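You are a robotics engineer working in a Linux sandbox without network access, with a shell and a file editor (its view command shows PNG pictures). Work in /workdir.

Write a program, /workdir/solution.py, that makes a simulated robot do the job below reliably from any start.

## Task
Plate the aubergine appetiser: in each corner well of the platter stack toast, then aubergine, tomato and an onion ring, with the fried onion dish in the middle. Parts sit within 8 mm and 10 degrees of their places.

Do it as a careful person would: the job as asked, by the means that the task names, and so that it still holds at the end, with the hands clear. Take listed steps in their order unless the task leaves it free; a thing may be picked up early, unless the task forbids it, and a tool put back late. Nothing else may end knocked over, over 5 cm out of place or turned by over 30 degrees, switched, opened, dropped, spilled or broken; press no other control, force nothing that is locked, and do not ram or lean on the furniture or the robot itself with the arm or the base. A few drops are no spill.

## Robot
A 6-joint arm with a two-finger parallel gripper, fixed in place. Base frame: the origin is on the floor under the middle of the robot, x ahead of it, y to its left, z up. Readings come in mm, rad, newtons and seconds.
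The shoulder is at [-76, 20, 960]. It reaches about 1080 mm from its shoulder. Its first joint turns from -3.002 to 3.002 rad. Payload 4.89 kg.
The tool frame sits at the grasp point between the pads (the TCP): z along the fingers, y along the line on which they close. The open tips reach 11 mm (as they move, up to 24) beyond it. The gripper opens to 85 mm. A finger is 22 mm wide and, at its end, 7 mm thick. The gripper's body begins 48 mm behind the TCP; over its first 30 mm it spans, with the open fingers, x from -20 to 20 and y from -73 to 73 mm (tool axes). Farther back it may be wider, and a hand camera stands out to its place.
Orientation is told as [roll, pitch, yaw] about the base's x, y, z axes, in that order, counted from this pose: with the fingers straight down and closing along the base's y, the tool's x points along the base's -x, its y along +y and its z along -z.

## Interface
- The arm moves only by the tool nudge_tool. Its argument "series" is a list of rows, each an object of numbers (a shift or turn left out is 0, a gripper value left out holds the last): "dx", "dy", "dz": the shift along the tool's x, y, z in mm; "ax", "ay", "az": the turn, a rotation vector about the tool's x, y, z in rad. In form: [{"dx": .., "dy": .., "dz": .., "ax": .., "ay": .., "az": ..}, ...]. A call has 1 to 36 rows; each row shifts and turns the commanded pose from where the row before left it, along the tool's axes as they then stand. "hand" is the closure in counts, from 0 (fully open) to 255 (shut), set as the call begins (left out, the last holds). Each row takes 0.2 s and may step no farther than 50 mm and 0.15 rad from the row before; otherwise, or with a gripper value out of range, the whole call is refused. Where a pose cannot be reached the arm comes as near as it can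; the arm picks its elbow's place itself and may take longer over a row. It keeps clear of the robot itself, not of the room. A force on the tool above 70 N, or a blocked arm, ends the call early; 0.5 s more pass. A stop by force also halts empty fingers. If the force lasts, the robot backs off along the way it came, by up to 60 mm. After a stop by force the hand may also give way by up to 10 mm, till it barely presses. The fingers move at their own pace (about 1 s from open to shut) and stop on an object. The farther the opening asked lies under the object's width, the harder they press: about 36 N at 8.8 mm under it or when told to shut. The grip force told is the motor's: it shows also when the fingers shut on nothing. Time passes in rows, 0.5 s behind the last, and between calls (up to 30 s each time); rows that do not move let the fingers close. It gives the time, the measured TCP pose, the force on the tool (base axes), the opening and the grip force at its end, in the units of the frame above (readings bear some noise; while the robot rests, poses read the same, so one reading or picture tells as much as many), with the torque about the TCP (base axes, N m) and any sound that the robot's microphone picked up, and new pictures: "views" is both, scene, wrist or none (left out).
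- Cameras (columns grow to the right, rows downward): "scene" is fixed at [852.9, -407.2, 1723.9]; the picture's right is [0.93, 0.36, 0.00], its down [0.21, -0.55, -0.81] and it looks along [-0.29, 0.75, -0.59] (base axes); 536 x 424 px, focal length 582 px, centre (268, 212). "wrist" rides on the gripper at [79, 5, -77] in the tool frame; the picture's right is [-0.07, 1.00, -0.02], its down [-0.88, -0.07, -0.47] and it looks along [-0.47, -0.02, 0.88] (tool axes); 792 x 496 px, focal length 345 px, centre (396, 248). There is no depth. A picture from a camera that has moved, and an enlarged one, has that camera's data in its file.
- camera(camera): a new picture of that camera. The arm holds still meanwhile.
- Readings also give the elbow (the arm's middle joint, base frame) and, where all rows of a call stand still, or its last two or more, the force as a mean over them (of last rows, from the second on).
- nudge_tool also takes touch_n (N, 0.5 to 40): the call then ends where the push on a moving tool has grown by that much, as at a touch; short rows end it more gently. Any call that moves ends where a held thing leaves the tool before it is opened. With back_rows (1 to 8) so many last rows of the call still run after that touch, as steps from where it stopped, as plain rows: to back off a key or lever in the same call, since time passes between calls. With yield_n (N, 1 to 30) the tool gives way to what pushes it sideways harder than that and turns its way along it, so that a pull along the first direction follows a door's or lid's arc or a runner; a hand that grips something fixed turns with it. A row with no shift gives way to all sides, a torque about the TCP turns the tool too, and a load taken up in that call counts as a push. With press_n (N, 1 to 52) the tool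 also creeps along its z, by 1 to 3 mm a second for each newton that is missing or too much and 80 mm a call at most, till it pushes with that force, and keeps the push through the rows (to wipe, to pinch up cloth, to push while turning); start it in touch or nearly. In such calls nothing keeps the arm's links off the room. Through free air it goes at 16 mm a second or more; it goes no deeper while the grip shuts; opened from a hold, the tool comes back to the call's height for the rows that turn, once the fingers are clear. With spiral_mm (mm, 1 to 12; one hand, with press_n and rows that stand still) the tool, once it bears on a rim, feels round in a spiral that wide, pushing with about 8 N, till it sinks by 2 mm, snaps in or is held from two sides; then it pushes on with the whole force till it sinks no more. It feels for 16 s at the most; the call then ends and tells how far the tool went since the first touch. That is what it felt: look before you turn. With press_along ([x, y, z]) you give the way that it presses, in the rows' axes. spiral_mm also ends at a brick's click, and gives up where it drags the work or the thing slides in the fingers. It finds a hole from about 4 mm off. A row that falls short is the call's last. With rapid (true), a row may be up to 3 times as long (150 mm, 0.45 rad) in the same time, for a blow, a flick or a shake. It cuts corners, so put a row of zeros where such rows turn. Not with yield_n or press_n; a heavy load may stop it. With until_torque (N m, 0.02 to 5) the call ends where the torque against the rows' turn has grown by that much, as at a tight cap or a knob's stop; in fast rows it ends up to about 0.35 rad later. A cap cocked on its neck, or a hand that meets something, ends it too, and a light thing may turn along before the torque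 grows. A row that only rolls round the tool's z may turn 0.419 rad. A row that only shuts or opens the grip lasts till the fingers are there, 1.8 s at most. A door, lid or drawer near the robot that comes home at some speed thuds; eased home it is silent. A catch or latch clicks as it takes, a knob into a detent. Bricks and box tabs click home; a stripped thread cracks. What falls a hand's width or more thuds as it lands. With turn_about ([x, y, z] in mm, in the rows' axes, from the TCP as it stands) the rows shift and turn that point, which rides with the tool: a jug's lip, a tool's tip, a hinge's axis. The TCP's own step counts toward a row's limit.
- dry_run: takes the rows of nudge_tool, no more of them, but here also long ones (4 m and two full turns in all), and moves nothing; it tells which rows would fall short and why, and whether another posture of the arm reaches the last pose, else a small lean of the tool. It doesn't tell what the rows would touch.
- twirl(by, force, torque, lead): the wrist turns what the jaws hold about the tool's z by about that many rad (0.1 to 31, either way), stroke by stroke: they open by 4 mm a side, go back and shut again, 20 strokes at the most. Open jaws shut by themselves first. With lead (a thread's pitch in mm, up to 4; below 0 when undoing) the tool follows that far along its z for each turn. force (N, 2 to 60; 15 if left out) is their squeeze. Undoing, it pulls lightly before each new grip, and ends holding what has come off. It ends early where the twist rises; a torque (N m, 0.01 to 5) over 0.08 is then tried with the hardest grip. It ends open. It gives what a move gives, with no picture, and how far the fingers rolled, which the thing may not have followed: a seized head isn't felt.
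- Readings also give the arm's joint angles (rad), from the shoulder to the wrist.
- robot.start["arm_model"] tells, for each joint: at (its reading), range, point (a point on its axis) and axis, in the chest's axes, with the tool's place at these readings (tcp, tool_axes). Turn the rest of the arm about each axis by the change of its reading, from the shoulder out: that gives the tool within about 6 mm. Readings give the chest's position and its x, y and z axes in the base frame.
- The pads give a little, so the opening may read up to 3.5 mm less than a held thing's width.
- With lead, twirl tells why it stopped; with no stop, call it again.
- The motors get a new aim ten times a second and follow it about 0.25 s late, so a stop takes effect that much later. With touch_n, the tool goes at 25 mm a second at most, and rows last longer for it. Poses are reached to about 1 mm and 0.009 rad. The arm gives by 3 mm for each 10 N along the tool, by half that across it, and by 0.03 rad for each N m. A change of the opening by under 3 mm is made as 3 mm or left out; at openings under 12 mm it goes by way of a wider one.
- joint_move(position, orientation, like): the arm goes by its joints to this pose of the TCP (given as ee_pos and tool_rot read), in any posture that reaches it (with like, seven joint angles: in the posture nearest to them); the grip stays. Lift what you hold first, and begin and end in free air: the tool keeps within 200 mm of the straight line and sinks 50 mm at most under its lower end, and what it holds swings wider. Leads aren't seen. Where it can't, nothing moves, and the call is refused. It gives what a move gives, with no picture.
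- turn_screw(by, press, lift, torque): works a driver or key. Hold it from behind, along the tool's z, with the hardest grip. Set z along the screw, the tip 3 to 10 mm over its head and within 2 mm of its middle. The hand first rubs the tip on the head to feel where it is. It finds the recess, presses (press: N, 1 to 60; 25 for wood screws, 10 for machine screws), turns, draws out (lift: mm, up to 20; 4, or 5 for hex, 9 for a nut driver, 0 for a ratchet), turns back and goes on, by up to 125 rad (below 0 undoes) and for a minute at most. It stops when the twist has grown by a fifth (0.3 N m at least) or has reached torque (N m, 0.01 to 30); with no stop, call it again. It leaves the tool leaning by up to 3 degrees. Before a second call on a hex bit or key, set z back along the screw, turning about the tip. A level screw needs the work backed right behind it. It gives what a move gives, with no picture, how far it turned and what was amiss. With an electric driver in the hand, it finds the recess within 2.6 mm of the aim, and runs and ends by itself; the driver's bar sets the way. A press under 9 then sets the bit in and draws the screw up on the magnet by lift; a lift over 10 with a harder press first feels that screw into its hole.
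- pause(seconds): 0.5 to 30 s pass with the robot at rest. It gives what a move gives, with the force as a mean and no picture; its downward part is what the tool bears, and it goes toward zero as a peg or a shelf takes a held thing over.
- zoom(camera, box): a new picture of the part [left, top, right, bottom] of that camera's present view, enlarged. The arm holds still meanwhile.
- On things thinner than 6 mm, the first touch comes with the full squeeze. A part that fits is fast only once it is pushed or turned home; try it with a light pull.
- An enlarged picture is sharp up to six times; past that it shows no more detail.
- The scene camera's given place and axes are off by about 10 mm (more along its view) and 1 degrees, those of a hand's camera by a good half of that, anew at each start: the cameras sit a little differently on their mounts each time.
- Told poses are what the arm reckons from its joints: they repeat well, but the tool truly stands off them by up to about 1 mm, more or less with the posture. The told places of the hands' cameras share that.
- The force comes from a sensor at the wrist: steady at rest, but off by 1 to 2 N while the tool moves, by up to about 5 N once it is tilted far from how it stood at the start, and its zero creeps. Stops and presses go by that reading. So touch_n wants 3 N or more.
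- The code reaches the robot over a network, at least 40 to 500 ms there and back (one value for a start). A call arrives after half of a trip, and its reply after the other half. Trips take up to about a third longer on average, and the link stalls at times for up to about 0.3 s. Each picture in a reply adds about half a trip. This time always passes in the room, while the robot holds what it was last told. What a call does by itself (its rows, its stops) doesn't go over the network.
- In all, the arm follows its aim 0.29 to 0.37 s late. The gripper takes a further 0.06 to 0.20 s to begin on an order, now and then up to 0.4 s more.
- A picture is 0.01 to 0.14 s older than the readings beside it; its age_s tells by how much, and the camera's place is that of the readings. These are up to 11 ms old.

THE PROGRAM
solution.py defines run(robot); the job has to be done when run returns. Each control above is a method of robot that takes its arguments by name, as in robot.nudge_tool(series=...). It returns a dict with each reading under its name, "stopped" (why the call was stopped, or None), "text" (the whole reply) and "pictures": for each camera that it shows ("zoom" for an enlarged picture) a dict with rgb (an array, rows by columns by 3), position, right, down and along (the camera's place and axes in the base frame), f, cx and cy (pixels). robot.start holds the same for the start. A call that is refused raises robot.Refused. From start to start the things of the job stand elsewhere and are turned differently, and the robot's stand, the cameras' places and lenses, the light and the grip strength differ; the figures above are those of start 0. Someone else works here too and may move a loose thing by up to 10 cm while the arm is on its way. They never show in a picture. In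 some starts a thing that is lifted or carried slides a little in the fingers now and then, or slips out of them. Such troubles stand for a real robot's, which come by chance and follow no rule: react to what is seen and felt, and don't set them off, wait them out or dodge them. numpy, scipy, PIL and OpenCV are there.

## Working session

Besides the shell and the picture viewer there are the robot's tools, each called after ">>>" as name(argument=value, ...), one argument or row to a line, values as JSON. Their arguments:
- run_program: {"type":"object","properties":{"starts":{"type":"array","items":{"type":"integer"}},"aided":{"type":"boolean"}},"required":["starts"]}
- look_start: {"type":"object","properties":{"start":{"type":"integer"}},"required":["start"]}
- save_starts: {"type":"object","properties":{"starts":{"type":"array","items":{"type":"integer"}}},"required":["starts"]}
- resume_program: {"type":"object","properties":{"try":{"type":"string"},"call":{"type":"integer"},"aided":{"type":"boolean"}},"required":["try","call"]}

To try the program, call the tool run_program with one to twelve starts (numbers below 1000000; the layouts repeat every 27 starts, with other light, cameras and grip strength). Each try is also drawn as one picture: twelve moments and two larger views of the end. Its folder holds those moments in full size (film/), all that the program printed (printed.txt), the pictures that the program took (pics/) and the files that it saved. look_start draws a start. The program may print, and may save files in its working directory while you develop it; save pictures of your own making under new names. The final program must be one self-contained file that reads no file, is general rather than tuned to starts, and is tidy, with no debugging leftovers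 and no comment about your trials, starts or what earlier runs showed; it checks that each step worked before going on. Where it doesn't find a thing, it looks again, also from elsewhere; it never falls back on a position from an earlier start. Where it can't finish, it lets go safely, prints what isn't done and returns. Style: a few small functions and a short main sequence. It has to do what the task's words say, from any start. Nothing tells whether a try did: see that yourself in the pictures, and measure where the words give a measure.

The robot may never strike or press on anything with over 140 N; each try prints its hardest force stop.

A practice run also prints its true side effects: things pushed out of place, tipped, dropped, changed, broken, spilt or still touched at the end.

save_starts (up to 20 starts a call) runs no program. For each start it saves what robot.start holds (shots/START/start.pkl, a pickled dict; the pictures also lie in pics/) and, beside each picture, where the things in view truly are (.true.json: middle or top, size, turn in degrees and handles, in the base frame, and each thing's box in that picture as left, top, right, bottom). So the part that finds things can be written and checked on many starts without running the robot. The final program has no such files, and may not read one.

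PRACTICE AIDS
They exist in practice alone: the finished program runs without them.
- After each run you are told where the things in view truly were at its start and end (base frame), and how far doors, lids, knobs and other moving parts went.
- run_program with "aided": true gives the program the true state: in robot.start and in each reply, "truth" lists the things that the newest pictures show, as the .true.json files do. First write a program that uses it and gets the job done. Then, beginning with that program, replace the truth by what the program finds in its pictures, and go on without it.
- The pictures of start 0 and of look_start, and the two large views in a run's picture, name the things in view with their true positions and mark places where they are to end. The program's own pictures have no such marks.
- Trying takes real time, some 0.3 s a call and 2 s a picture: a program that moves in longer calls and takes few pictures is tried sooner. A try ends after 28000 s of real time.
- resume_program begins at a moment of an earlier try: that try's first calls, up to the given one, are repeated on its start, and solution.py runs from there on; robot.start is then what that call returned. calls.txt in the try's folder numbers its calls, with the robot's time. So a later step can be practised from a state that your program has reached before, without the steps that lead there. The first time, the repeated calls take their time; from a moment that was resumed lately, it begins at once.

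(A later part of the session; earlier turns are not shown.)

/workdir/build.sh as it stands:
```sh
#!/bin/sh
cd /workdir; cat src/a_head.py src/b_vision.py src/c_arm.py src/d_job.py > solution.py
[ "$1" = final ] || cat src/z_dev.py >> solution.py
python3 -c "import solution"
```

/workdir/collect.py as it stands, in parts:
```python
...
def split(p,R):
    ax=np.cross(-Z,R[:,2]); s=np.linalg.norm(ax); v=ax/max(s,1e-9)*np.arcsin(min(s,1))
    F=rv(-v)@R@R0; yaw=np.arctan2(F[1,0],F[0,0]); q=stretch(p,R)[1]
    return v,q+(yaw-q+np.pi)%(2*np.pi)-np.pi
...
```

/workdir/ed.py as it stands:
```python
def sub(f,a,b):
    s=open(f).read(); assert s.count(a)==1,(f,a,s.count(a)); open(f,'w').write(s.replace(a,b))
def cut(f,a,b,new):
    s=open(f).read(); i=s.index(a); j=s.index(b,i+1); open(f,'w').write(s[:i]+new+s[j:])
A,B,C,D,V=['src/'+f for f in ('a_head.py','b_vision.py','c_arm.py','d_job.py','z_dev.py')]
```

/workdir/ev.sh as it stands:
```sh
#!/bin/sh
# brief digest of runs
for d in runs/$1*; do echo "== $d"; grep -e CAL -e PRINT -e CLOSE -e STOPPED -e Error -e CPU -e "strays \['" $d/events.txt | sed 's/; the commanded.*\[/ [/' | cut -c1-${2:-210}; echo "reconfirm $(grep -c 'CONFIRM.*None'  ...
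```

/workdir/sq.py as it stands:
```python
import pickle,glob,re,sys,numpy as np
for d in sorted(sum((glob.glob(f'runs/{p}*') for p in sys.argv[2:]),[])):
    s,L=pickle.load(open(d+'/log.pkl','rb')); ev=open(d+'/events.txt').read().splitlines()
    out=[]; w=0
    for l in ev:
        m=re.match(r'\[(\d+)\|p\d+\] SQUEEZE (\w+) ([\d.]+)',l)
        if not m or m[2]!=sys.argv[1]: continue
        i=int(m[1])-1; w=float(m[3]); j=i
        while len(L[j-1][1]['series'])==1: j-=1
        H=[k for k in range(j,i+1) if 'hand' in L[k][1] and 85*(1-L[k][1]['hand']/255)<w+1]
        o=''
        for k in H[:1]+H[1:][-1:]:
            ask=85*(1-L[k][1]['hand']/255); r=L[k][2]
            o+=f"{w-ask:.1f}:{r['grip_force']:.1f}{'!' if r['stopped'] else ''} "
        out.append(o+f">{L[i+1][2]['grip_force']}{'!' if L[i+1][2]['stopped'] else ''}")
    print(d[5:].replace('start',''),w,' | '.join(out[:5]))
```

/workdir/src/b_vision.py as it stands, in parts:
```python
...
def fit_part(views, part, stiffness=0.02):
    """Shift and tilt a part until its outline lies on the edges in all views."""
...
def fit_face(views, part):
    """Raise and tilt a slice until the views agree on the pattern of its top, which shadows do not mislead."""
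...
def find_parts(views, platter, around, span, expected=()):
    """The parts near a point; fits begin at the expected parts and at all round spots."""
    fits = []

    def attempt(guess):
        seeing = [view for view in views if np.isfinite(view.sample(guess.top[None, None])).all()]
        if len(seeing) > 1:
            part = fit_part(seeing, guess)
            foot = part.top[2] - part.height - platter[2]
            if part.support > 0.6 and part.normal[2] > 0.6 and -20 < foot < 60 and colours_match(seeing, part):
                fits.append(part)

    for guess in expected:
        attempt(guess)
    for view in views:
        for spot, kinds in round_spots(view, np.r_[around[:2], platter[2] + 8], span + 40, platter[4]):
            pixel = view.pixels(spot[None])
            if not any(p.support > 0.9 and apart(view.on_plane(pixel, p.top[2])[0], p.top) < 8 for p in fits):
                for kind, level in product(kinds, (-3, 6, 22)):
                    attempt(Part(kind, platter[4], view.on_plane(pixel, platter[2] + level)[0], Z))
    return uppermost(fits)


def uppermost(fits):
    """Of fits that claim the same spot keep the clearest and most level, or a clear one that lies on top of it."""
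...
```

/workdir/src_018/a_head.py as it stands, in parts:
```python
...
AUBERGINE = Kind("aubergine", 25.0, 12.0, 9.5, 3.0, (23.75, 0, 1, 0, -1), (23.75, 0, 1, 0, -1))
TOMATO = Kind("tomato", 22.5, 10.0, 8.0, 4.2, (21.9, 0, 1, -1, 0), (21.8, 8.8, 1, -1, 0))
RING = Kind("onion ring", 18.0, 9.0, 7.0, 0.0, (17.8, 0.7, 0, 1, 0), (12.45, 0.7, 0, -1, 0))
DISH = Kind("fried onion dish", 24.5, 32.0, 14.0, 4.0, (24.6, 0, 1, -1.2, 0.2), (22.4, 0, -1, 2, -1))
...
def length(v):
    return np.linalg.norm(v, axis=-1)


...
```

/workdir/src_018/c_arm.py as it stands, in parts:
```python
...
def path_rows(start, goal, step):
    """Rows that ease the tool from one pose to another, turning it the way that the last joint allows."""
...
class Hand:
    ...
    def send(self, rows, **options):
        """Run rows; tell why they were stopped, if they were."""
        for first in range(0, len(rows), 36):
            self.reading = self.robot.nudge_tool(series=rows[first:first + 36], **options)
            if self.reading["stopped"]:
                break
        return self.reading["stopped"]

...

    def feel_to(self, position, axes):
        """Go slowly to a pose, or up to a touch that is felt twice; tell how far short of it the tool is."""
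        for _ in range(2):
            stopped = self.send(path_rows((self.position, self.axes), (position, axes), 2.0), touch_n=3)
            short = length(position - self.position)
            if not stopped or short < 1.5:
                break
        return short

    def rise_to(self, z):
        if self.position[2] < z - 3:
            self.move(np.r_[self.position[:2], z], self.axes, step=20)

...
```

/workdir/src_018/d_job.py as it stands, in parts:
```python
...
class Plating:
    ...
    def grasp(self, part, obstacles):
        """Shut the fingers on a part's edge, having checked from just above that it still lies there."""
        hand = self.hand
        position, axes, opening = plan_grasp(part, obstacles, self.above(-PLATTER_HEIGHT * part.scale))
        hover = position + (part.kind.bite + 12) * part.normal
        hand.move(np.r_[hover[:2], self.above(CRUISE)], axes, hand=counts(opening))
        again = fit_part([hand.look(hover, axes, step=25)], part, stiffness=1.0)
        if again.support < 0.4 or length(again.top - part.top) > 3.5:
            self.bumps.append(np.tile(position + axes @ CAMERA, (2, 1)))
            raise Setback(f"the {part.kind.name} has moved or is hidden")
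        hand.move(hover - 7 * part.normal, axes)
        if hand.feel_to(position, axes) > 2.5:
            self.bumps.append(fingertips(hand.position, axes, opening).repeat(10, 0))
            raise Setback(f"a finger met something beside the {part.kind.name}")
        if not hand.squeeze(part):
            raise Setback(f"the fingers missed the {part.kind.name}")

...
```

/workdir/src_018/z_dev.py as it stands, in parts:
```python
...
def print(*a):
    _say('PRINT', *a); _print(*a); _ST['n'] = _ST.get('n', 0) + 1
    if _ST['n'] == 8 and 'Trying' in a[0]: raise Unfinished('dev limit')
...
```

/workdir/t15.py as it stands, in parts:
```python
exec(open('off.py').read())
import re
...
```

```bash
cd /workdir && cat > t18.py <<'E'
import numpy as np,glob,collections
for d in sorted(glob.glob('runs/019*')):
    R=collections.defaultdict(list)
    for l in open(d+'/exp.txt'):
        n,name,s,dt,w,f,st=l.split(); R[name,float(s)].append((float(dt),float(w),float(f),int(st)))
    print(d)
    for k in sorted(R,key=lambda k:-k[1]):
        a=np.array(R[k]); print(k,len(a),'w',np.percentile(a[:,1],[10,50,90]).round(1),'F',np.percentile(a[:,2],[10,25,50,75,90,100]).round(1),'mean',a[:,2].mean().round(2),'stop',int(a[:,3].sum()),'dt',np.percentile(a[:,0],[10,90]))
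E
python3 t18.py; python3 sq.py tomat 016 017 018; python3 sq.py onion 018
```

```text
runs/019_start25
('D0', 4.0) 56 w [4.  4.4 4.4] F [0.  0.  0.1 0.1 0.1 0.2] mean 0.07 stop 0 dt [1.3  1.45]
('E0', 3.0) 56 w [2.9 2.9 3.1] F [0.  0.  0.1 0.1 0.1 0.2] mean 0.06 stop 0 dt [1.3 1.5]
('G0', 3.0) 56 w [2.9 3.1 3.6] F [0.  0.  0.1 0.1 0.2 0.2] mean 0.06 stop 0 dt [1.3 1.5]
('C0', 2.4) 56 w [1.9 2.4 2.4] F [0.  0.  0.  0.1 0.1 0.2] mean 0.05 stop 0 dt [1.3 1.6]
('F0', 2.0) 56 w [1.6 1.9 2.4] F [0.  0.  0.1 0.1 0.1 0.2] mean 0.06 stop 0 dt [1.3 1.5]
('B0', 0.7) 56 w [0.8 1.2 1.2] F [0.  0.  0.  0.1 0.1 0.2] mean 0.05 stop 0 dt [1.3 1.6]
('D1', -0.5) 56 w [-0.8 -0.6  0. ] F [0.  0.  0.1 0.1 0.4 0.8] mean 0.14 stop 0 dt [1.3 1.4]
('E1', -0.7) 56 w [-0.8 -0.5  0. ] F [0.  0.  0.1 0.1 0.6 1. ] mean 0.16 stop 0 dt [1.55 1.8 ]
('C1', -1.3) 56 w [-1.6 -1.  -0.8] F [0.  0.  0.1 0.3 0.6 1.3] mean 0.26 stop 0 dt [1.3 1.8]
('F1', -2.0) 56 w [-2.  -2.  -1.6] F [0.1 0.3 0.6 1.  1.2 2.3] mean 0.67 stop 0 dt [1.3 1.8]
('B1', -3.0) 56 w [-2.9 -2.9 -2.4] F [ 0.2  0.6  0.8  1.2  1.5 20.6] mean 1.2 stop 4 dt [1.3 1.8]
('A0', -4.2) 56 w [-4.1 -3.6 -2.6] F [ 0.4  0.9  1.4  2.   5.7 20.4] mean 2.54 stop 28 dt [1.3 2.2]
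('D2', -4.2) 56 w [-4.4 -4.1 -3.4] F [0.9 1.1 1.5 1.9 2.2 5.5] mean 1.62 stop 15 dt [1.3 1.9]
('G1', -4.2) 56 w [-7.  -4.1 -3.6] F [ 0.7  1.1  1.5  2.  12.2 22.8] mean 3.48 stop 11 dt [1.3 2.1]
runs/019_start26
('D0', 4.0) 56 w [3.9 4.3 4.3] F [0.  0.  0.1 0.1 0.1 0.2] mean 0.06 stop 0 dt [1.1 1.3]
('E0', 3.0) 56 w [2.7 3.1 3.5] F [0.  0.  0.  0.1 0.1 0.2] mean 0.05 stop 0 dt [1.1 1.3]
('G0', 3.0) 56 w [2.7 3.1 3.5] F [0.  0.  0.  0.1 0.1 0.1] mean 0.04 stop 0 dt [1.1 1.3]
('C0', 2.4) 56 w [1.9 2.3 2.7] F [0.  0.  0.1 0.1 0.2 0.2] mean 0.06 stop 0 dt [1.1 1.3]
('F0', 2.0) 56 w [1.9 2.1 2.5] F [0.  0.  0.  0.1 0.1 0.2] mean 0.06 stop 0 dt [1.1 1.3]
('B0', 0.7) 56 w [0.3 0.7 1.1] F [0.  0.  0.1 0.1 0.1 0.2] mean 0.07 stop 0 dt [1.1 1.3]
('D1', -0.5) 56 w [-0.9 -0.5 -0.1] F [0.  0.  0.1 0.1 0.6 1. ] mean 0.16 stop 0 dt [1.1 1.2]
('E1', -0.7) 56 w [-0.9 -0.5 -0.1] F [0.  0.  0.1 0.1 0.3 1.1] mean 0.14 stop 0 dt [1.1 1.6]
('C1', -1.3) 56 w [-1.7 -0.9 -0.5] F [0.  0.  0.1 0.1 0.6 1. ] mean 0.18 stop 0 dt [1.1 1.5]
('F1', -2.0) 56 w [-2.1 -1.7 -1.3] F [ 0.   0.   0.1  0.5  0.8 20.2] mean 0.66 stop 7 dt [1.1  1.65]
('B1', -3.0) 56 w [-3.3 -2.9 -2.5] F [0.1 0.2 0.7 1.  1.3 2.4] mean 0.71 stop 7 dt [1.1 1.6]
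('A0', -4.2) 56 w [-5.3 -4.5 -3.7] F [ 0.6  1.   1.6  2.1  2.8 19.9] mean 2.2 stop 6 dt [1.1 1.7]
('D2', -4.2) 56 w [-5.7 -4.5 -3.7] F [0.4 0.9 1.3 2.  2.9 6.2] mean 1.59 stop 9 dt [1.1  1.65]
('G1', -4.2) 56 w [-5.7 -4.1 -3.7] F [ 0.6  1.   1.4  2.1  3.1 20.2] mean 2.43 stop 2 dt [1.1  1.45]
runs/019_start8
('D0', 4.0) 56 w [3.9 4.2 4.5] F [0.  0.  0.  0.1 0.1 0.2] mean 0.05 stop 0 dt [1.2 1.4]
('E0', 3.0) 56 w [2.9 3.3 3.4] F [0.  0.  0.  0.1 0.1 0.2] mean 0.05 stop 0 dt [1.2 1.4]
('G0', 3.0) 56 w [2.9 3.3 3.4] F [0.  0.  0.1 0.1 0.1 0.2] mean 0.07 stop 0 dt [1.2 1.4]
('C0', 2.4) 56 w [2.  2.6 2.9] F [0.  0.  0.1 0.1 0.1 0.2] mean 0.06 stop 0 dt [1.2 1.4]
('F0', 2.0) 56 w [1.7 2.  2.6] F [0.  0.  0.1 0.1 0.2 0.2] mean 0.07 stop 0 dt [1.2 1.4]
('B0', 0.7) 56 w [0.6 0.9 1.3] F [0.  0.  0.  0.1 0.1 0.2] mean 0.06 stop 0 dt [1.2 1.5]
('D1', -0.5) 56 w [-0.7 -0.7 -0. ] F [0.  0.  0.1 0.1 0.4 0.7] mean 0.11 stop 0 dt [1.2 1.4]
('E1', -0.7) 56 w [-0.7 -0.7 -0. ] F [0.  0.  0.1 0.1 0.3 1.3] mean 0.14 stop 0 dt [1.2 1.7]
('C1', -1.3) 56 w [-1.6 -1.  -0.7] F [0.  0.  0.1 0.2 0.7 1.2] mean 0.21 stop 0 dt [1.3 1.7]
('F1', -2.0) 56 w [-1.9 -1.9 -1.6] F [0.  0.1 0.1 0.4 1.  1.2] mean 0.29 stop 1 dt [1.2 1.7]
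('B1', -3.0) 56 w [-3.  -2.7 -2.3] F [0.  0.1 0.6 1.  1.3 1.8] mean 0.6 stop 2 dt [1.2  1.75]
('A0', -4.2) 56 w [-4.4 -3.9 -3.6] F [0.4 0.7 1.2 1.6 2.1 7.7] mean 1.26 stop 15 dt [1.25 2.  ]
('D2', -4.2) 56 w [-4.3 -3.9 -3.6] F [0.1 0.4 1.1 1.7 2.2 3. ] mean 1.08 stop 17 dt [1.2  1.85]
('G1', -4.2) 56 w [-4.3 -3.9 -3.6] F [0.2 0.7 1.2 1.6 1.7 2.5] mean 1.12 stop 19 dt [1.2  1.95]
016_1 46.5 4.2:1.2 >1.0 | 4.2:1.5 >1.2 | 4.2:1.0 >0.8 | 4.2:1.3 >1.3
016_3 48.6 4.3:3.4 >2.3 | 4.3:3.2 >2.5 | 4.3:2.8 >2.3 | 4.3:1.2! 4.3:1.1 >1.2
016_4 42.0 4.3:2.7 >1.7 | 4.3:1.3 >1.1 | 4.3:2.0 >1.9 | 4.3:1.7 >0.6
016_5 43.7 4.0:1.3 >1.7 | 4.0:1.8 >1.7 | 4.0:1.4 >1.4 | 4.0:1.6! 4.0:0.8 >1.6
016_6 46.4 4.1:1.2 >1.1 | 4.1:1.5 >1.0 | 4.1:1.5 >1.4 | 4.1:1.1 >1.0
016_7 45.0 4.3:2.1 >1.4 | 4.3:1.7 >1.1 | 4.3:2.4 >1.6 | 4.3:1.7 >1.2 | 4.3:1.4 >1.6
017_10 42.8 4.1:1.6! 4.1:1.1 >1.2
017_11 43.4 4.1:1.4 >1.3 | 4.1:1.1 >1.7 | 4.1:2.0 >1.8 | 4.1:2.3 >1.2
017_12 42.2 4.2:1.2 >1.5
017_13 46.5 4.2:1.5 >1.5 | 4.2:1.2 >1.6 | 4.2:1.5 >0.7 | 4.2:2.0 >0.8
017_14 46.3 4.3:1.6! 4.3:0.8 >1.0 | 4.3:2.0 >1.0 | 4.3:13.0! 4.6:1.3 >0.5 | 4.3:2.0! 4.3:1.8 >1.6
017_15 42.6 4.3:1.9 >2.0 | 4.3:2.2 >1.2 | 4.3:1.6 >1.0 | 4.3:1.9 >1.3
017_16 47.5 4.2:1.8 >1.0 | 4.2:2.4 >1.0 | 4.2:1.4 >1.0 | 4.2:1.5 >1.1
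017_17 42.7 4.0:0.4! 4.7:1.2 >0.9 | 4.0:1.6 >1.2 | 4.0:2.5 >2.6 | 4.0:1.7 >1.1
017_18 43.9 4.2:1.9 >1.9
017_19 47.0 4.3:1.8 >4.5 | 4.3:1.9 >1.3 | 4.3:1.8 >1.3 | 4.3:1.7 >2.1
017_8 41.9 4.2:1.4 >1.7 | 4.2:2.2 >1.8 | 4.2:2.0 >2.1 | 4.2:1.4 >1.1
017_9 42.6 4.3:2.0 >2.4 | 4.3:2.4 >2.0 | 4.3:2.2 >1.6 | 4.3:1.8 >1.6
018_10 42.8 4.1:2.0 >1.8 | 4.1:3.3 >2.4 | 4.1:1.8 >1.6 | 4.1:2.6 >1.8
018_12 42.2 4.2:1.5 >1.7 | 4.2:1.6 >1.3 | 4.2:1.6 >1.1 | 4.2:1.5 >0.0! | 4.2:1.5 >1.0
018_18 43.8 4.1:1.7 >1.6 | 4.1:1.1! >1.2 | 4.1:1.7 >1.4 | 4.1:0.9! >0.7 | 4.1:2.6 >1.7
018_2 44.8 4.1:1.5 >1.2 | 4.1:1.3 >0.8 | 4.1:0.8 >0.5 | 4.1:1.6 >1.3
018_20 42.3 4.3:1.6! >0.7 | 4.3:3.5 >2.6 | 4.3:4.1 >2.9 | 4.3:3.5 >2.5
018_21 44.2 4.2:1.0 >1.1 | 4.2:1.7 >0.9 | 4.2:1.4 >1.3! | 4.2:1.3 >0.8 | 4.2:1.8 >1.3
018_22 43.0 4.3:0.1! 4.7:1.8 >0.8 | 4.3:1.7 >1.2 | 4.3:1.9 >1.5 | 4.3:0.6 5.3:0.6 >0.1 | 4.3:0.2 9.0:0.1 >0.0
018_24 48.1 4.1:12.3 4.4:2.6 >1.8 | 4.1:1.8 >0.9 | 4.1:0.7! >1.1 | 4.1:1.6 >1.0
018_25 48.1 4.1:1.3 >1.2 | 4.1:2.8! >0.7 | 4.1:1.4 >1.2 | 4.1:3.6! >1.3
018_26 41.5 4.2:3.0 >3.0 | 4.2:0.0! 4.5:0.6 >1.2 | 4.2:1.4 >0.9 | 4.2:0.4 4.5:1.5 >0.5 | 4.2:1.6 >1.1
018_8 42.1 4.1:1.6 >1.7 | 4.1:5.5! >1.5 | 4.1:6.8! >1.4 | 4.1:7.2! >1.2
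018_9 42.6 4.3:18.0 >0.5 | 4.3:2.1 >1.8 | 4.3:2.0 >1.3 | 4.3:0.3! >0.8
018_10 34.3 -0.0:0.1 3.0:1.8 >1.6 | -0.0:0.1 1.6:0.6 >1.0 | -0.0:0.1 3.3:1.2 >1.8 | -0.0:0.1 3.0:1.4 >0.3
018_12 33.7 0.0:0.1 1.0:1.5 >1.4 | 0.0:1.3 1.0:0.9 >1.5 | 0.0:0.0 2.4:1.1 >1.1 | 0.0:0.1 >0.0
018_18 35.1 0.1:0.0 0.4:1.8 >1.0 | 0.1:0.0 2.4:1.0 >0.8 | 0.1:0.0 1.1:0.8 >0.8 | 0.1:0.0 3.4:1.6 >1.6
018_2 35.9 -0.1:0.0 2.2:1.4 >1.0 | -0.1:0.0 1.6:1.1 >1.2 | -0.1:0.0 2.2:0.8 >1.2 | -0.1:0.0 2.2:0.6 >0.1
018_20 33.8 0.1:0.2 3.1:0.7 >1.4 | 0.1:0.0 1.8:0.4 >0.8 | 0.1:0.1 2.8:1.6 >1.3 | 0.1:0.0 2.5:1.4 >0.8
018_21 35.4 0.1:0.0 0.7:1.0 >0.6 | 0.1:0.1 0.7:0.9 >1.4 | 0.1:0.0 1.7:1.1 >1.1 | 0.1:0.1 2.7:1.7 >1.5
018_22 0 
018_24 38.5 0.2:0.1 2.8:1.5 >1.3 | 0.2:0.9 0.8:0.9 >0.7 | 0.2:0.1 1.2:0.9 >0.8 | 0.2:0.1 1.8:0.9 >1.5
018_25 38.5 0.2:0.1 0.8:0.9 >0.8 | 0.2:0.0 2.2:0.7 >1.2 | 0.2:0.1 2.5:1.4 >0.9 | 0.2:0.1 3.2:1.1 >1.3
018_26 0 
018_8 33.7 0.0:0.1 2.4:1.3 >0.9 | 0.0:0.0 1.4:0.8 >1.4 | 0.0:0.0 1.0:1.2 >0.8 | 0.0:0.1 1.4:0.4 >1.2
018_9 34.1 0.1:0.1 0.8:0.6 >1.3 | 0.1:0.1 1.4:1.3 >1.0 | 0.1:0.2 1.1:1.5 >0.6 | 0.1:0.1 1.4:1.0 >1.2
```

```bash
cd /workdir && cat > t19.py <<'E'
s=open('t15.py').read()
s=s.replace("exec(open('off.py').read())","exec(open('off.py').read().replace(\"'d_job.py')))\",\"'d_job.py')).replace('if np.sum(misfit ** 2) > 0.3 * (len(clear) - 1):','if DBG.append(np.sum(misfit ** 2)/(len(clear)-1)):'))\"))")
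exec(s)
for lo,hi in ((0,.1),(.1,.2),(.2,.3),(.3,.4),(.4,.5),(.5,.6),(.6,.7),(.7,2)):
    F=np.array([a[4] for a in A if a[3]!='fried' and lo<=a[4][7]<hi])
    if len(F): print(lo,hi,len(F),'old',np.percentile(F[:,0],[50,90,100]),'new',np.percentile(F[:,1],[50,90,100]),'dz',np.percentile(np.abs(F[:,3]-F[:,2]),[50,90,100]))
print('nan',sum(np.isnan(a[4][7]) for a in A))
E
time python3 t19.py
```

```text
n | tilt old, new | dz old,new | shift | support old,new | misfit  (5/50/95 %)
C tomat 22 1.3/2.3/10.3 | 0.1/0.3/0.8 | 21.9/23.8/26.8 | 22.5/24.0/27.0 | 0.1/0.2/1.2 | 0.89/0.99/1.00 | 0.60/0.99/1.00 | 0.02/0.07/0.20
I auber 120 0.2/0.6/1.6 | 0.1/0.4/0.9 | -1.3/-0.1/0.8 | -1.3/-0.1/0.6 | 0.0/0.1/0.2 | 0.84/0.99/1.00 | 0.83/0.99/1.00 | 0.03/0.08/0.17
I fried 23 1.5/2.2/3.3 | 0.1/0.4/0.9 | 0.0/0.8/1.3 | -6.1/-5.0/-4.2 | 1.8/2.2/2.4 | 0.91/0.94/1.00 | 0.41/0.45/0.50 | 0.03/0.07/0.13
I toast 120 0.2/1.0/2.3 | 0.1/0.4/0.8 | -1.4/-0.5/0.3 | -1.2/-0.2/0.7 | 0.0/0.2/0.4 | 0.94/0.99/1.00 | 0.90/0.98/1.00 | 0.03/0.08/0.19
I tomat 100 0.9/2.5/10.2 | 0.1/0.6/4.6 | -1.5/-0.4/0.7 | -1.6/-0.2/0.7 | 0.2/0.5/1.0 | 0.90/0.99/1.00 | 0.79/0.96/1.00 | 0.04/0.19/0.46
M auber 125 0.1/0.6/14.2 | 0.1/0.3/14.2 | -8.7/-0.4/0.5 | -8.4/-0.3/0.7 | 0.0/0.1/0.2 | 1.00/1.00/1.00 | 1.00/1.00/1.00 | 0.01/0.04/0.13
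M fried 23 1.3/1.7/13.1 | 0.1/0.4/12.7 | -4.7/0.3/1.1 | -10.0/-5.0/-4.2 | 1.5/1.8/2.1 | 0.97/1.00/1.00 | 0.41/0.47/0.49 | 0.03/0.04/0.11
M toast 133 0.3/1.1/2.9 | 0.1/0.3/1.0 | -1.9/-0.6/0.6 | -1.5/-0.2/1.2 | 0.1/0.2/0.3 | 1.00/1.00/1.00 | 1.00/1.00/1.00 | 0.03/0.07/0.15
M tomat 133 0.7/2.1/14.0 | 0.1/0.3/0.7 | -2.1/-0.4/21.3 | -1.8/-0.1/22.1 | 0.1/0.2/1.2 | 0.91/1.00/1.00 | 0.63/1.00/1.00 | 0.02/0.06/0.22
S auber 120 0.1/0.5/14.2 | 0.1/0.3/14.4 | -8.1/-0.3/1.0 | -7.3/-0.1/1.1 | 0.0/0.1/0.4 | 1.00/1.00/1.00 | 0.99/1.00/1.00 | 0.02/0.05/0.16
S fried 30 0.9/1.6/13.5 | 0.1/0.5/14.6 | -6.3/-0.1/1.4 | -11.9/-5.3/-3.8 | 1.2/2.9/3.8 | 0.85/0.96/1.00 | 0.44/0.54/0.68 | 0.02/0.06/0.53
S toast 120 0.3/0.7/1.8 | 0.2/0.4/0.9 | -2.9/-0.3/0.9 | -2.7/0.0/1.3 | 0.0/0.2/0.5 | 0.98/1.00/1.00 | 0.96/1.00/1.00 | 0.03/0.08/0.19
S tomat 120 0.7/1.5/8.3 | 0.2/0.5/3.1 | -3.1/-0.4/1.4 | -2.5/-0.1/1.6 | 0.1/0.3/0.6 | 0.92/0.99/1.00 | 0.91/0.99/1.00 | 0.03/0.09/0.28
0 0.1 745 old [ 1.   2.9 19.8] new [ 0.3  0.7 19.1] dz [0.3 0.6 3.1]
0.1 0.2 273 old [ 1.   4.7 19.6] new [ 0.5  1.  29.3] dz [0.3 0.7 4.5]
0.2 0.3 59 old [ 1.7 10.7 17. ] new [0.7 1.6 7.1] dz [0.4 0.8 2.1]
0.3 0.4 18 old [ 2.2 10.2 14.4] new [1.6 3.5 4.5] dz [0.5 0.6 1.6]
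0.4 0.5 13 old [ 1.8  2.8 14.2] new [2.6 6.1 7.1] dz [0.3 0.8 1.1]
0.5 0.6 2 old [ 9.5 14.8 16.1] new [10.9 17.2 18.8] dz [1.8 2.5 2.7]
0.6 0.7 1 old [14.3 14.3 14.3] new [20.3 20.3 20.3] dz [3.1 3.1 3.1]
nan 2
real	0m53.605s
user	1m25.736s
sys	0m3.643s
```

```bash
cd /workdir && cat > e.py <<'E'
exec(open('ed.py').read())
sub(A,'"tomato", 22.5, 10.0, 8.0, 4.2,','"tomato", 22.5, 10.0, 8.0, 1.3,')
sub(B,"""    if np.sum(misfit ** 2) > 0.3 * (len(clear) - 1):
        return part
    return fit_part(views, fit, stiffness=(0.02, 0.02, 20, 20, 20, 20))
""","""    if np.sum(misfit ** 2) > 0.5 * (len(clear) - 1):
        return part
    return replace(fit_part(clear, fit, stiffness=(0.02, 0.02, 20, 20, 20, 20)), support=part.support)
""")
sub(B,"    return uppermost(fits)\n","    return [part if part.kind in (RING, DISH) else fit_face(views, part) for part in uppermost(fits)]\n")
sub(D,"hand.feel_to(position, axes) > 2.5:","hand.feel_to(position, axes) > 1.5:")
E
python3 e.py && ./build.sh && grep -h FEEL runs/018*/events.txt | python3 -c "
import sys,re,numpy as np
a=np.array([np.linalg.norm(np.array(re.search(r'FEEL \[(.*?)\]',l)[1].split(),float)) for l in sys.stdin]); print(len(a),np.percentile(a,[50,90,95,99]),np.sort(a)[-25:].round(1))"
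```

```text
426 [0.6164414  1.0198039  1.22977492 3.66371901] [1.2 1.2 1.2 1.2 1.2 1.3 1.3 1.3 1.3 1.3 1.3 1.3 1.3 1.4 1.4 1.4 1.6 1.9
 1.9 3.5 3.7 3.9 5.2 5.5 7.2]
```

```bash
cd /workdir && cat > e.py <<'E'
exec(open('ed.py').read())
cut(C,"    def feel_to(","    def rise_to",'''    def feel_to(self, position, axes):
        """Go slowly to a pose, or up to a touch that is felt twice; tell whether the tool got there."""
        for _ in range(2):
            stopped = self.send(path_rows((self.position, self.axes), (position, axes), 2.0), touch_n=3)
            if not stopped or length(position - self.position) < 1.5:
                return True
        return False

''')
sub(D,"if hand.feel_to(position, axes) > 1.5:","if not hand.feel_to(position, axes):")
E
python3 e.py && ./build.sh
```

```text
(no output)
```

>>> run_program(
  starts=[22,26,27,35,36,50],
)

```text
start 22: the program ran to its end; ended at 1135 s after 481 calls; force stops 0; side effects: none; picture: runs/020_start22/film.png
truly, at the start (base frame, mm): square platter middle [604.0, 550.0, 862.0], turned -64.0 degrees; toast round middle [458.0, 661.0, 871.0], turned 150.0 degrees; toast round middle [474.0, 847.0, 871.0], turned -11.0 degrees; toast round middle [508.0, 753.0, 871.0], turned -156.0 degrees; toast round middle [536.0, 690.0, 871.0], turned 51.0 degrees; aubergine slice middle [353.0, 876.0, 870.0], turned -151.0 degrees; aubergine slice middle [382.0, 793.0, 870.0], turned 105.0 degrees; aubergine slice middle [418.0, 725.0, 870.0], turned 44.0 degrees; aubergine slice middle [423.0, 925.0, 870.0], turned 66.0 degrees; tomato slice middle [765.0, 414.0, 869.0], turned 22.0 degrees; tomato slice middle [786.0, 351.0, 869.0], turned 166.0 degrees; tomato slice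 middle [817.0, 282.0, 869.0], turned -127.0 degrees; tomato slice middle [818.0, 172.0, 869.0], turned -148.0 degrees; onion ring middle [674.0, 357.0, 869.0], turned 71.0 degrees; onion ring middle [619.0, 355.0, 860.0], turned 84.0 degrees; onion ring middle [709.0, 291.0, 869.0], turned 135.0 degrees
truly, at the end (base frame, mm): square platter middle [605.0, 550.0, 862.0], turned -64.0 degrees; toast round middle [527.0, 578.0, 870.0], turned -117.0 degrees; toast round middle [682.0, 524.0, 870.0], turned 27.0 degrees; toast round middle [578.0, 474.0, 870.0], turned -144.0 degrees; toast round middle [631.0, 627.0, 870.0], turned 63.0 degrees; aubergine slice middle [578.0, 474.0, 882.0], turned -123.0 degrees; aubergine slice middle [527.0, 577.0, 882.0], turned 104.0 degrees; aubergine slice middle [631.0, 628.0, 882.0], turned 57.0 degrees; aubergine slice middle [681.0, 524.0, 882.0], turned 72.0 degrees; tomato slice middle [631.0, 627.0, 893.0], turned 34.0 degrees; tomato slice middle [527.0, 576.0, 893.0], turned 178.0 degrees; tomato slice middle [579.0, 473.0, 893.0], turned -103.0 degrees; tomato slice middle [681.0, 523.0, 893.0], turned -137.0 degrees; onion ring middle [528.0, 576.0, 902.0], turned 83.0 degrees; onion ring middle [632.0, 625.0, 902.0], turned 33.0 degrees; onion ring middle [577.0, 474.0, 902.0], turned 135.0 degrees
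Trying again: the onion ring slipped out of the fingers
The appetiser is plated.

start 26: the program ran to its end; ended at 1095 s after 497 calls; force stops 0; side effects: none; picture: runs/020_start26/film.png
truly, at the start (base frame, mm): square platter middle [430.0, 516.0, 857.0], turned -45.0 degrees; toast round middle [201.0, 883.0, 865.0], turned -46.0 degrees; toast round middle [217.0, 801.0, 865.0], turned 97.0 degrees; toast round middle [273.0, 732.0, 865.0], turned -160.0 degrees; toast round middle [347.0, 648.0, 865.0], turned -99.0 degrees; aubergine slice middle [137.0, 812.0, 864.0], turned -23.0 degrees; aubergine slice middle [155.0, 744.0, 864.0], turned 163.0 degrees; aubergine slice middle [203.0, 679.0, 864.0], turned -171.0 degrees; aubergine slice middle [298.0, 611.0, 864.0], turned -106.0 degrees; tomato slice middle [604.0, 455.0, 863.0], turned -124.0 degrees; tomato slice middle [628.0, 379.0, 863.0], turned -32.0 degrees; tomato slice middle [708.0, 337.0, 863.0], turned 72.0 degrees; tomato slice middle [758.0, 238.0, 863.0], turned 29.0 degrees; onion ring middle [558.0, 422.0, 863.0], turned -76.0 degrees; onion ring middle [529.0, 354.0, 863.0], turned -108.0 degrees; onion ring middle [766.0, 300.0, 863.0], turned 27.0 degrees
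truly, at the end (base frame, mm): square platter middle [430.0, 516.0, 857.0], turned -45.0 degrees; toast round middle [508.0, 517.0, 864.0], turned -47.0 degrees; toast round middle [431.0, 439.0, 864.0], turned 96.0 degrees; toast round middle [351.0, 516.0, 864.0], turned -114.0 degrees; toast round middle [429.0, 596.0, 864.0], turned -99.0 degrees; aubergine slice middle [508.0, 517.0, 876.0], turned -23.0 degrees; aubergine slice middle [431.0, 438.0, 876.0], turned 163.0 degrees; aubergine slice middle [351.0, 516.0, 876.0], turned -124.0 degrees; aubergine slice middle [429.0, 596.0, 876.0], turned -94.0 degrees; tomato slice middle [430.0, 596.0, 886.0], turned -124.0 degrees; tomato slice middle [350.0, 516.0, 886.0], turned -9.0 degrees; tomato slice middle [430.0, 438.0, 886.0], turned 83.0 degrees; tomato slice middle [509.0, 518.0, 886.0], turned 62.0 degrees; onion ring middle [430.0, 596.0, 895.0], turned -64.0 degrees; onion ring middle [350.0, 516.0, 895.0], turned -96.0 degrees; onion ring middle [508.0, 518.0, 895.0], turned 61.0 degrees
The appetiser is plated.

start 27: the program ran to its end; ended at 1160 s after 476 calls; force stops 0; side effects: none; picture: runs/020_start27/film.png
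truly, at the start (base frame, mm): square platter middle [399.0, 583.0, 869.0], turned -42.0 degrees; toast round middle [215.0, 688.0, 877.0], turned -151.0 degrees; toast round middle [188.0, 809.0, 877.0], turned 107.0 degrees; toast round middle [238.0, 764.0, 877.0], turned 79.0 degrees; toast round middle [90.0, 753.0, 877.0], turned -67.0 degrees; aubergine slice middle [45.0, 819.0, 876.0], turned -51.0 degrees; aubergine slice middle [289.0, 701.0, 876.0], turned 173.0 degrees; aubergine slice middle [170.0, 658.0, 876.0], turned 136.0 degrees; aubergine slice middle [94.0, 904.0, 876.0], turned 59.0 degrees; tomato slice middle [452.0, 395.0, 867.0], turned -51.0 degrees; tomato slice middle [540.0, 314.0, 867.0], turned -146.0 degrees; tomato slice middle [657.0, 401.0, 875.0], turned 136.0 degrees; tomato slice middle [715.0, 351.0, 875.0], turned 127.0 degrees; onion ring middle [549.0, 413.0, 874.0], turned -81.0 degrees; onion ring middle [738.0, 303.0, 874.0], turned 150.0 degrees; onion ring middle [476.0, 464.0, 874.0], turned -56.0 degrees
truly, at the end (base frame, mm): square platter middle [399.0, 583.0, 869.0], turned -42.0 degrees; toast round middle [395.0, 666.0, 877.0], turned -151.0 degrees; toast round middle [403.0, 500.0, 877.0], turned 108.0 degrees; toast round middle [316.0, 580.0, 877.0], turned -98.0 degrees; toast round middle [483.0, 587.0, 877.0], turned -107.0 degrees; aubergine slice middle [404.0, 500.0, 890.0], turned -51.0 degrees; aubergine slice middle [394.0, 665.0, 890.0], turned -176.0 degrees; aubergine slice middle [316.0, 578.0, 890.0], turned 148.0 degrees; aubergine slice middle [483.0, 587.0, 890.0], turned 71.0 degrees; tomato slice middle [396.0, 666.0, 900.0], turned -51.0 degrees; tomato slice middle [317.0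, 579.0, 900.0], turned -147.0 degrees; tomato slice middle [405.0, 499.0, 900.0], turned 148.0 degrees; tomato slice middle [482.0, 588.0, 900.0], turned 151.0 degrees; onion ring middle [317.0, 578.0, 910.0], turned -58.0 degrees; onion ring middle [482.0, 588.0, 910.0], turned 161.0 degrees; onion ring middle [395.0, 666.0, 910.0], turned -45.0 degrees
The appetiser is plated.

start 35: the program ran to its end; ended at 1123 s after 452 calls; force stops 0; side effects: none; picture: runs/020_start35/film.png
truly, at the start (base frame, mm): square platter middle [447.0, 605.0, 863.0], turned -53.0 degrees; toast round middle [719.0, 412.0, 871.0], turned 13.0 degrees; toast round middle [282.0, 924.0, 871.0], turned -168.0 degrees; toast round middle [313.0, 841.0, 871.0], turned -3.0 degrees; toast round middle [314.0, 736.0, 871.0], turned 61.0 degrees; aubergine slice middle [139.0, 890.0, 868.0], turned -15.0 degrees; aubergine slice middle [655.0, 458.0, 870.0], turned -151.0 degrees; aubergine slice middle [595.0, 514.0, 870.0], turned 112.0 degrees; aubergine slice middle [387.0, 807.0, 870.0], turned -93.0 degrees; tomato slice middle [760.0, 346.0, 869.0], turned -87.0 degrees; tomato slice middle [216.0, 964.0, 869.0], turned -62.0 degrees; tomato slice middle [235.0, 870.0, 869.0], turned -128.0 degrees; tomato slice middle [270.0, 800.0, 869.0], turned -141.0 degrees; onion ring middle [521.0, 424.0, 861.0], turned -61.0 degrees; onion ring middle [572.0, 328.0, 861.0], turned 116.0 degrees; onion ring middle [646.0, 386.0, 869.0], turned 177.0 degrees
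truly, at the end (base frame, mm): square platter middle [447.0, 605.0, 863.0], turned -53.0 degrees; toast round middle [436.0, 526.0, 870.0], turned 25.0 degrees; toast round middle [525.0, 594.0, 870.0], turned -93.0 degrees; toast round middle [368.0, 615.0, 870.0], turned -51.0 degrees; toast round middle [458.0, 683.0, 870.0], turned 44.0 degrees; aubergine slice middle [525.0, 593.0, 882.0], turned -15.0 degrees; aubergine slice middle [435.0, 527.0, 882.0], turned -128.0 degrees; aubergine slice middle [459.0, 683.0, 882.0], turned 136.0 degrees; aubergine slice middle [368.0, 616.0, 882.0], turned -82.0 degrees; tomato slice middle [436.0, 526.0, 893.0], turned -86.0 degrees; tomato slice middle [525.0, 594.0, 893.0], turned -51.0 degrees; tomato slice middle [368.0, 616.0, 893.0], turned -116.0 degrees; tomato slice middle [459.0, 683.0, 893.0], turned -141.0 degrees; onion ring middle [458.0, 683.0, 901.0], turned -62.0 degrees; onion ring middle [437.0, 527.0, 901.0], turned 116.0 degrees; onion ring middle [369.0, 616.0, 901.0], turned -148.0 degrees
Trying again: stopped in row 9: the held thing left the tool; the commanded pose is now the measured one
The appetiser is plated.

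start 36: the program ran to its end; ended at 1405 s after 515 calls; force stops 0; side effects: none; picture: runs/020_start36/film.png
truly, at the start (base frame, mm): square platter middle [590.0, 485.0, 869.0], turned -58.0 degrees; toast round middle [821.0, 115.0, 877.0], turned -72.0 degrees; toast round middle [774.0, 318.0, 877.0], turned -7.0 degrees; toast round middle [710.0, 272.0, 877.0], turned 79.0 degrees; toast round middle [723.0, 414.0, 877.0], turned -5.0 degrees; aubergine slice middle [427.0, 604.0, 876.0], turned -78.0 degrees; aubergine slice middle [333.0, 687.0, 868.0], turned 120.0 degrees; aubergine slice middle [373.0, 635.0, 868.0], turned -47.0 degrees; aubergine slice middle [653.0, 340.0, 876.0], turned -20.0 degrees; tomato slice middle [480.0, 569.0, 875.0], turned 0.0 degrees; tomato slice middle [734.0, 183.0, 875.0], turned 68.0 degrees; tomato slice middle [405.0, 694.0, 875.0], turned 153.0 degrees; tomato slice middle [332.0, 786.0, 875.0], turned -37.0 degrees; onion ring middle [457.0, 699.0, 875.0], turned -94.0 degrees; onion ring middle [537.0, 652.0, 875.0], turned 18.0 degrees; onion ring middle [645.0, 241.0, 867.0], turned 30.0 degrees
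truly, at the end (base frame, mm): square platter middle [590.0, 485.0, 869.0], turned -58.0 degrees; toast round middle [670.0, 467.0, 877.0], turned -77.0 degrees; toast round middle [570.0, 407.0, 877.0], turned 4.0 degrees; toast round middle [512.0, 504.0, 877.0], turned 147.0 degrees; toast round middle [608.0, 564.0, 877.0], turned 53.0 degrees; aubergine slice middle [512.0, 505.0, 889.0], turned -66.0 degrees; aubergine slice middle [669.0, 467.0, 889.0], turned 120.0 degrees; aubergine slice middle [571.0, 406.0, 889.0], turned -47.0 degrees; aubergine slice middle [609.0, 564.0, 889.0], turned -9.0 degrees; tomato slice middle [609.0, 564.0, 900.0], turned 11.0 degrees; tomato slice middle [572.0, 406.0, 900.0], turned 102.0 degrees; tomato slice middle [512.0, 504.0, 900.0], turned 165.0 degrees; tomato slice middle [670.0, 466.0, 900.0], turned -24.0 degrees; onion ring middle [571.0, 406.0, 909.0], turned -95.0 degrees; onion ring middle [608.0, 565.0, 909.0], turned 17.0 degrees; onion ring middle [511.0, 504.0, 909.0], turned 87.0 degrees
Trying again: the tomato has moved or is hidden
Trying again: stopped in row 5: the held thing left the tool; the commanded pose is now the measured one
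The appetiser is plated.

start 50: the program ran to its end; ended at 1233 s after 493 calls; force stops 0; side effects: none; picture: runs/020_start50/film.png
truly, at the start (base frame, mm): square platter middle [261.0, 698.0, 864.0], turned -36.0 degrees; toast round middle [-103.0, 931.0, 873.0], turned -19.0 degrees; toast round middle [16.0, 913.0, 873.0], turned 130.0 degrees; toast round middle [65.0, 867.0, 873.0], turned -22.0 degrees; toast round middle [145.0, 899.0, 873.0], turned -124.0 degrees; aubergine slice middle [-140.0, 826.0, 872.0], turned -121.0 degrees; aubergine slice middle [-31.0, 822.0, 872.0], turned 48.0 degrees; aubergine slice middle [33.0, 796.0, 872.0], turned -42.0 degrees; aubergine slice middle [103.0, 796.0, 872.0], turned -50.0 degrees; tomato slice middle [429.0, 481.0, 867.0], turned 135.0 degrees; tomato slice middle [476.0, 637.0, 871.0], turned 63.0 degrees; tomato slice middle [575.0, 552.0, 871.0], turned 156.0 degrees; tomato slice middle [606.0, 439.0, 871.0], turned 164.0 degrees; onion ring middle [371.0, 621.0, 871.0], turned 85.0 degrees; onion ring middle [463.0, 540.0, 871.0], turned 85.0 degrees; onion ring middle [506.0, 434.0, 869.0], turned -55.0 degrees
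truly, at the end (base frame, mm): square platter middle [261.0, 698.0, 864.0], turned -36.0 degrees; toast round middle [343.0, 711.0, 872.0], turned 107.0 degrees; toast round middle [274.0, 616.0, 872.0], turned 154.0 degrees; toast round middle [180.0, 685.0, 872.0], turned 24.0 degrees; toast round middle [248.0, 778.0, 872.0], turned -9.0 degrees; aubergine slice middle [341.0, 711.0, 885.0], turned -120.0 degrees; aubergine slice middle [275.0, 617.0, 885.0], turned 34.0 degrees; aubergine slice middle [179.0, 685.0, 885.0], turned -31.0 degrees; aubergine slice middle [248.0, 779.0, 885.0], turned -38.0 degrees; tomato slice middle [180.0, 686.0, 895.0], turned 135.0 degrees; tomato slice middle [248.0, 778.0, 895.0], turned 63.0 degrees; tomato slice middle [274.0, 616.0, 895.0], turned 167.0 degrees; tomato slice middle [342.0, 711.0, 895.0], turned 163.0 degrees; onion ring middle [248.0, 778.0, 904.0], turned 85.0 degrees; onion ring middle [180.0, 684.0, 904.0], turned 119.0 degrees; onion ring middle [341.0, 712.0, 904.0], turned -144.0 degrees
Trying again: stopped in row 5: the held thing left the tool; the commanded pose is now the measured one
The appetiser is plated.
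```

```bash
cd /workdir; ./ev.sh 020 190; python3 sq.py tomat 020; python3 sq.py onion 020
```

```text
== runs/020_start22
[9|p9] CAL [603.5 550.2 869.3] 26.3 0.955 [ 0.8  7.2 13.9] [ 0.4  0.9 -0.2] 0.2
[417|p154] PRINT Trying again: the onion ring slipped out of the fingers
[473|p172] STOPPED stopped in row 4: the force on the tool changed by as much as was asked [-0.9, 2.0, -0.5]
[474|p172] STOPPED stopped in row 4: the force on the tool changed by as much as was asked [0.1, 0.6, -0.1]
[481|p175] PRINT The appetiser is plated.
[481|p175] CPU 179
reconfirm 4; surveys 17 
[481|p175] INSPECT [603.6 550. ] 17 strays [] oni:0.5/-0.2/1/1.00 oni:0.2/-1.1/1/0.99 oni:0.9/-0.0/2/0.91 fri:0.6/0.2/3/0.91 oni:2.2/-1.3/2/0.84
== runs/020_start26
[9|p9] CAL [429.9 517.1 863.6] 45.8 0.925 [3.5 1.3 2.5] [ 0.5 -0.3 -0.2] 0.24
[273|p112] STOPPED stopped in row 1: the held thing left the tool [0.3, 0.1, 0.3]
[276|p112] STOPPED stopped in row 1: the held thing left the tool [0.1, 0.4, 0.4]
[497|p164] PRINT The appetiser is plated.
[497|p164] CPU 177
reconfirm 4; surveys 17 
[497|p164] INSPECT [429.8 517.2] 17 strays [] oni:0.7/-1.0/0/0.97 oni:0.2/-2.1/1/0.94 oni:1.5/-1.5/1/0.93 oni:0.9/-1.2/0/0.92 fri:0.8/-0.1/4/0.86
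== runs/020_start27
[9|p9] CAL [399.6 583.2 876.6] 47.8 0.981 [ 1.  -3.1  1.8] [0.1 0.2 0. ] 0.12
[28|p24] STOPPED stopped in row 1: the held thing left the tool [-1.2, 0.7, 0.0]
[77|p43] STOPPED stopped in row 1: the held thing left the tool [-1.4, 0.8, 0.9]
[476|p163] PRINT The appetiser is plated.
[476|p163] CPU 172
reconfirm 3; surveys 17 
[476|p163] INSPECT [399.6 583. ] 17 strays [] oni:0.1/-0.5/1/1.00 oni:0.7/0.1/1/1.00 oni:0.3/-0.5/1/0.99 fri:0.6/1.1/3/0.94 oni:0.2/0.2/1/0.86
== runs/020_start35
[9|p9] CAL [446.8 604.8 870.1] 36.3 0.93 [  5.    5.1 -12. ] [ 0.5  0.3 -0.2] 0.18
[54|p32] STOPPED stopped in row 9: the held thing left the tool [0.3, 0.2, -0.3]
[54|p32] PRINT Trying again: stopped in row 9: the held thing left the tool; the commanded pose is now the measured one
[64|p39] CLOSE [367.9 616.1 877. ] far ['toast [367.9 616.1 877. ] t1 s0.95'] near ['toast [367.6 615.6 876.7] t1 s0.98']
[452|p162] PRINT The appetiser is plated.
[452|p162] CPU 174
reconfirm 1; surveys 17 
[452|p162] INSPECT [446.9 604.6] 17 strays [] oni:0.4/-0.3/1/1.00 oni:1.3/-0.6/0/0.98 oni:1.3/-0.3/1/0.98 oni:0.2/-0.8/1/0.89 fri:0.5/0.3/3/0.86
== runs/020_start36
[9|p9] CAL [590.  485.2 875.9] 31.9 0.952 [2.7 5.1 5.9] [-0.5 -0.3 -0.8] 0.13
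[278|p116] PRINT Trying again: the tomato has moved or is hidden
[483|p166] STOPPED stopped in row 5: the held thing left the tool [-0.7, 0.4, 0.0]
[483|p166] PRINT Trying again: stopped in row 5: the held thing left the tool; the commanded pose is now the measured one
[515|p181] PRINT The appetiser is plated.
[515|p181] CPU 193
reconfirm 2; surveys 17 
[515|p181] INSPECT [589.9 485.2] 17 strays [] oni:0.6/-1.0/1/1.00 oni:0.6/-1.1/1/0.99 fri:0.5/0.0/2/0.99 oni:0.3/-1.6/4/0.99 oni:0.7/-1.1/1/0.95
== runs/020_start50
[9|p9] CAL [261.2 697.3 871.6] 54.3 0.962 [ 0.8  4.5 -3. ] [0.5 0.  0. ] 0.25
[28|p24] STOPPED stopped in row 1: the held thing left the tool [0.5, -0.8, 1.5]
[172|p76] STOPPED stopped in row 5: the held thing left the tool [0.0, 0.6, 0.2]
[172|p76] PRINT Trying again: stopped in row 5: the held thing left the tool; the commanded pose is now the measured one
[191|p87] STOPPED stopped in row 1: the held thing left the tool [0.5, 0.3, 0.7]
[217|p97] STOPPED stopped in row 1: the held thing left the tool [0.1, 0.2, -0.5]
[244|p105] STOPPED stopped in row 1: the held thing left the tool [0.7, 0.9, 0.5]
[320|p131] STOPPED stopped in row 1: the held thing left the tool [0.2, 1.5, 0.5]
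[493|p180] PRINT The appetiser is plated.
[493|p180] CPU 175
reconfirm 6; surveys 17 
[493|p180] INSPECT [261.1 697.5] 17 strays [] oni:1.5/-1.6/1/1.00 oni:0.5/-2.1/1/1.00 oni:0.5/-1.5/1/0.99 oni:0.4/-1.6/2/0.96 fri:0.8/-0.5/3/0.85
020_22 43.0 1.3:1.0 >0.1 | 1.3:0.0 >1.2 | 1.3:0.7 1.7:2.1 >1.5 | 1.3:0.2 >0.4
020_26 41.6 1.3:0.5 1.6:0.9 >1.1 | 1.3:0.6 1.6:1.6 >1.7 | 1.3:0.7 2.6:1.1 >1.0 | 1.3:1.1 1.6:1.1 >0.3
020_27 44.1 1.1:0.4 >0.9 | 1.1:1.1 2.1:0.7 >0.4 | 1.1:1.1 >1.0 | 1.1:0.7 1.8:1.0 >0.4
020_35 41.8 1.1:0.3 1.5:0.7 >0.6 | 1.1:1.1 1.5:0.7 >1.2 | 1.1:0.2 >0.3 | 1.1:0.1 1.8:1.2 >1.0
020_36 42.8 1.1:0.7 1.5:0.8 >0.4 | 1.1:0.8 >0.1 | 1.1:0.6 >1.3 | 1.1:0.6 1.5:0.8 >0.8
020_50 43.3 1.3:0.2 2.0:0.0! >0.9 | 1.3:1.4 >1.1 | 1.3:0.6 >0.6 | 1.3:0.7 2.3:1.9 >1.0
020_22 34.4 0.1:0.0 1.4:0.8 >0.9 | 0.1:0.1 0.7:1.3 >0.6 | 0.1:0.1 1.1:1.3 >0.9 | 0.1:0.1 0.7:1.0 >0.1 | 0.1:0.1 0.7:1.1 >0.6
020_26 33.3 -0.0:0.1 2.6:1.6 >1.2 | -0.0:0.0 1.3:1.3 >1.4 | -0.0:0.1 2.3:1.5 >1.3 | -0.0:0.0 1.0:0.4 >0.9
020_27 35.3 -0.0:0.0 1.6:0.8 >1.3 | -0.0:0.0 1.6:0.7 >0.8 | -0.0:0.1 1.6:2.0 >1.3 | -0.0:0.0 1.0:1.0 >1.4
020_35 33.5 0.2:0.1 2.2:1.3 >1.2 | 0.2:0.1 1.5:1.1 >1.2 | 0.2:0.6 >0.6 | 0.2:0.0 0.8:0.8 >1.2
020_36 34.3 -0.0:0.1 3.0:1.8 >1.3 | -0.0:0.0 0.6:1.0 >1.0 | -0.0:0.1 2.6:1.3 >0.7 | -0.0:0.0 1.6:0.9 >1.3
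020_50 34.6 -0.1:1.0 >1.3 | -0.1:1.1 >0.5 | -0.1:0.1 0.9:0.7 >0.8 | -0.1:0.1 2.9:1.7 >1.6
```

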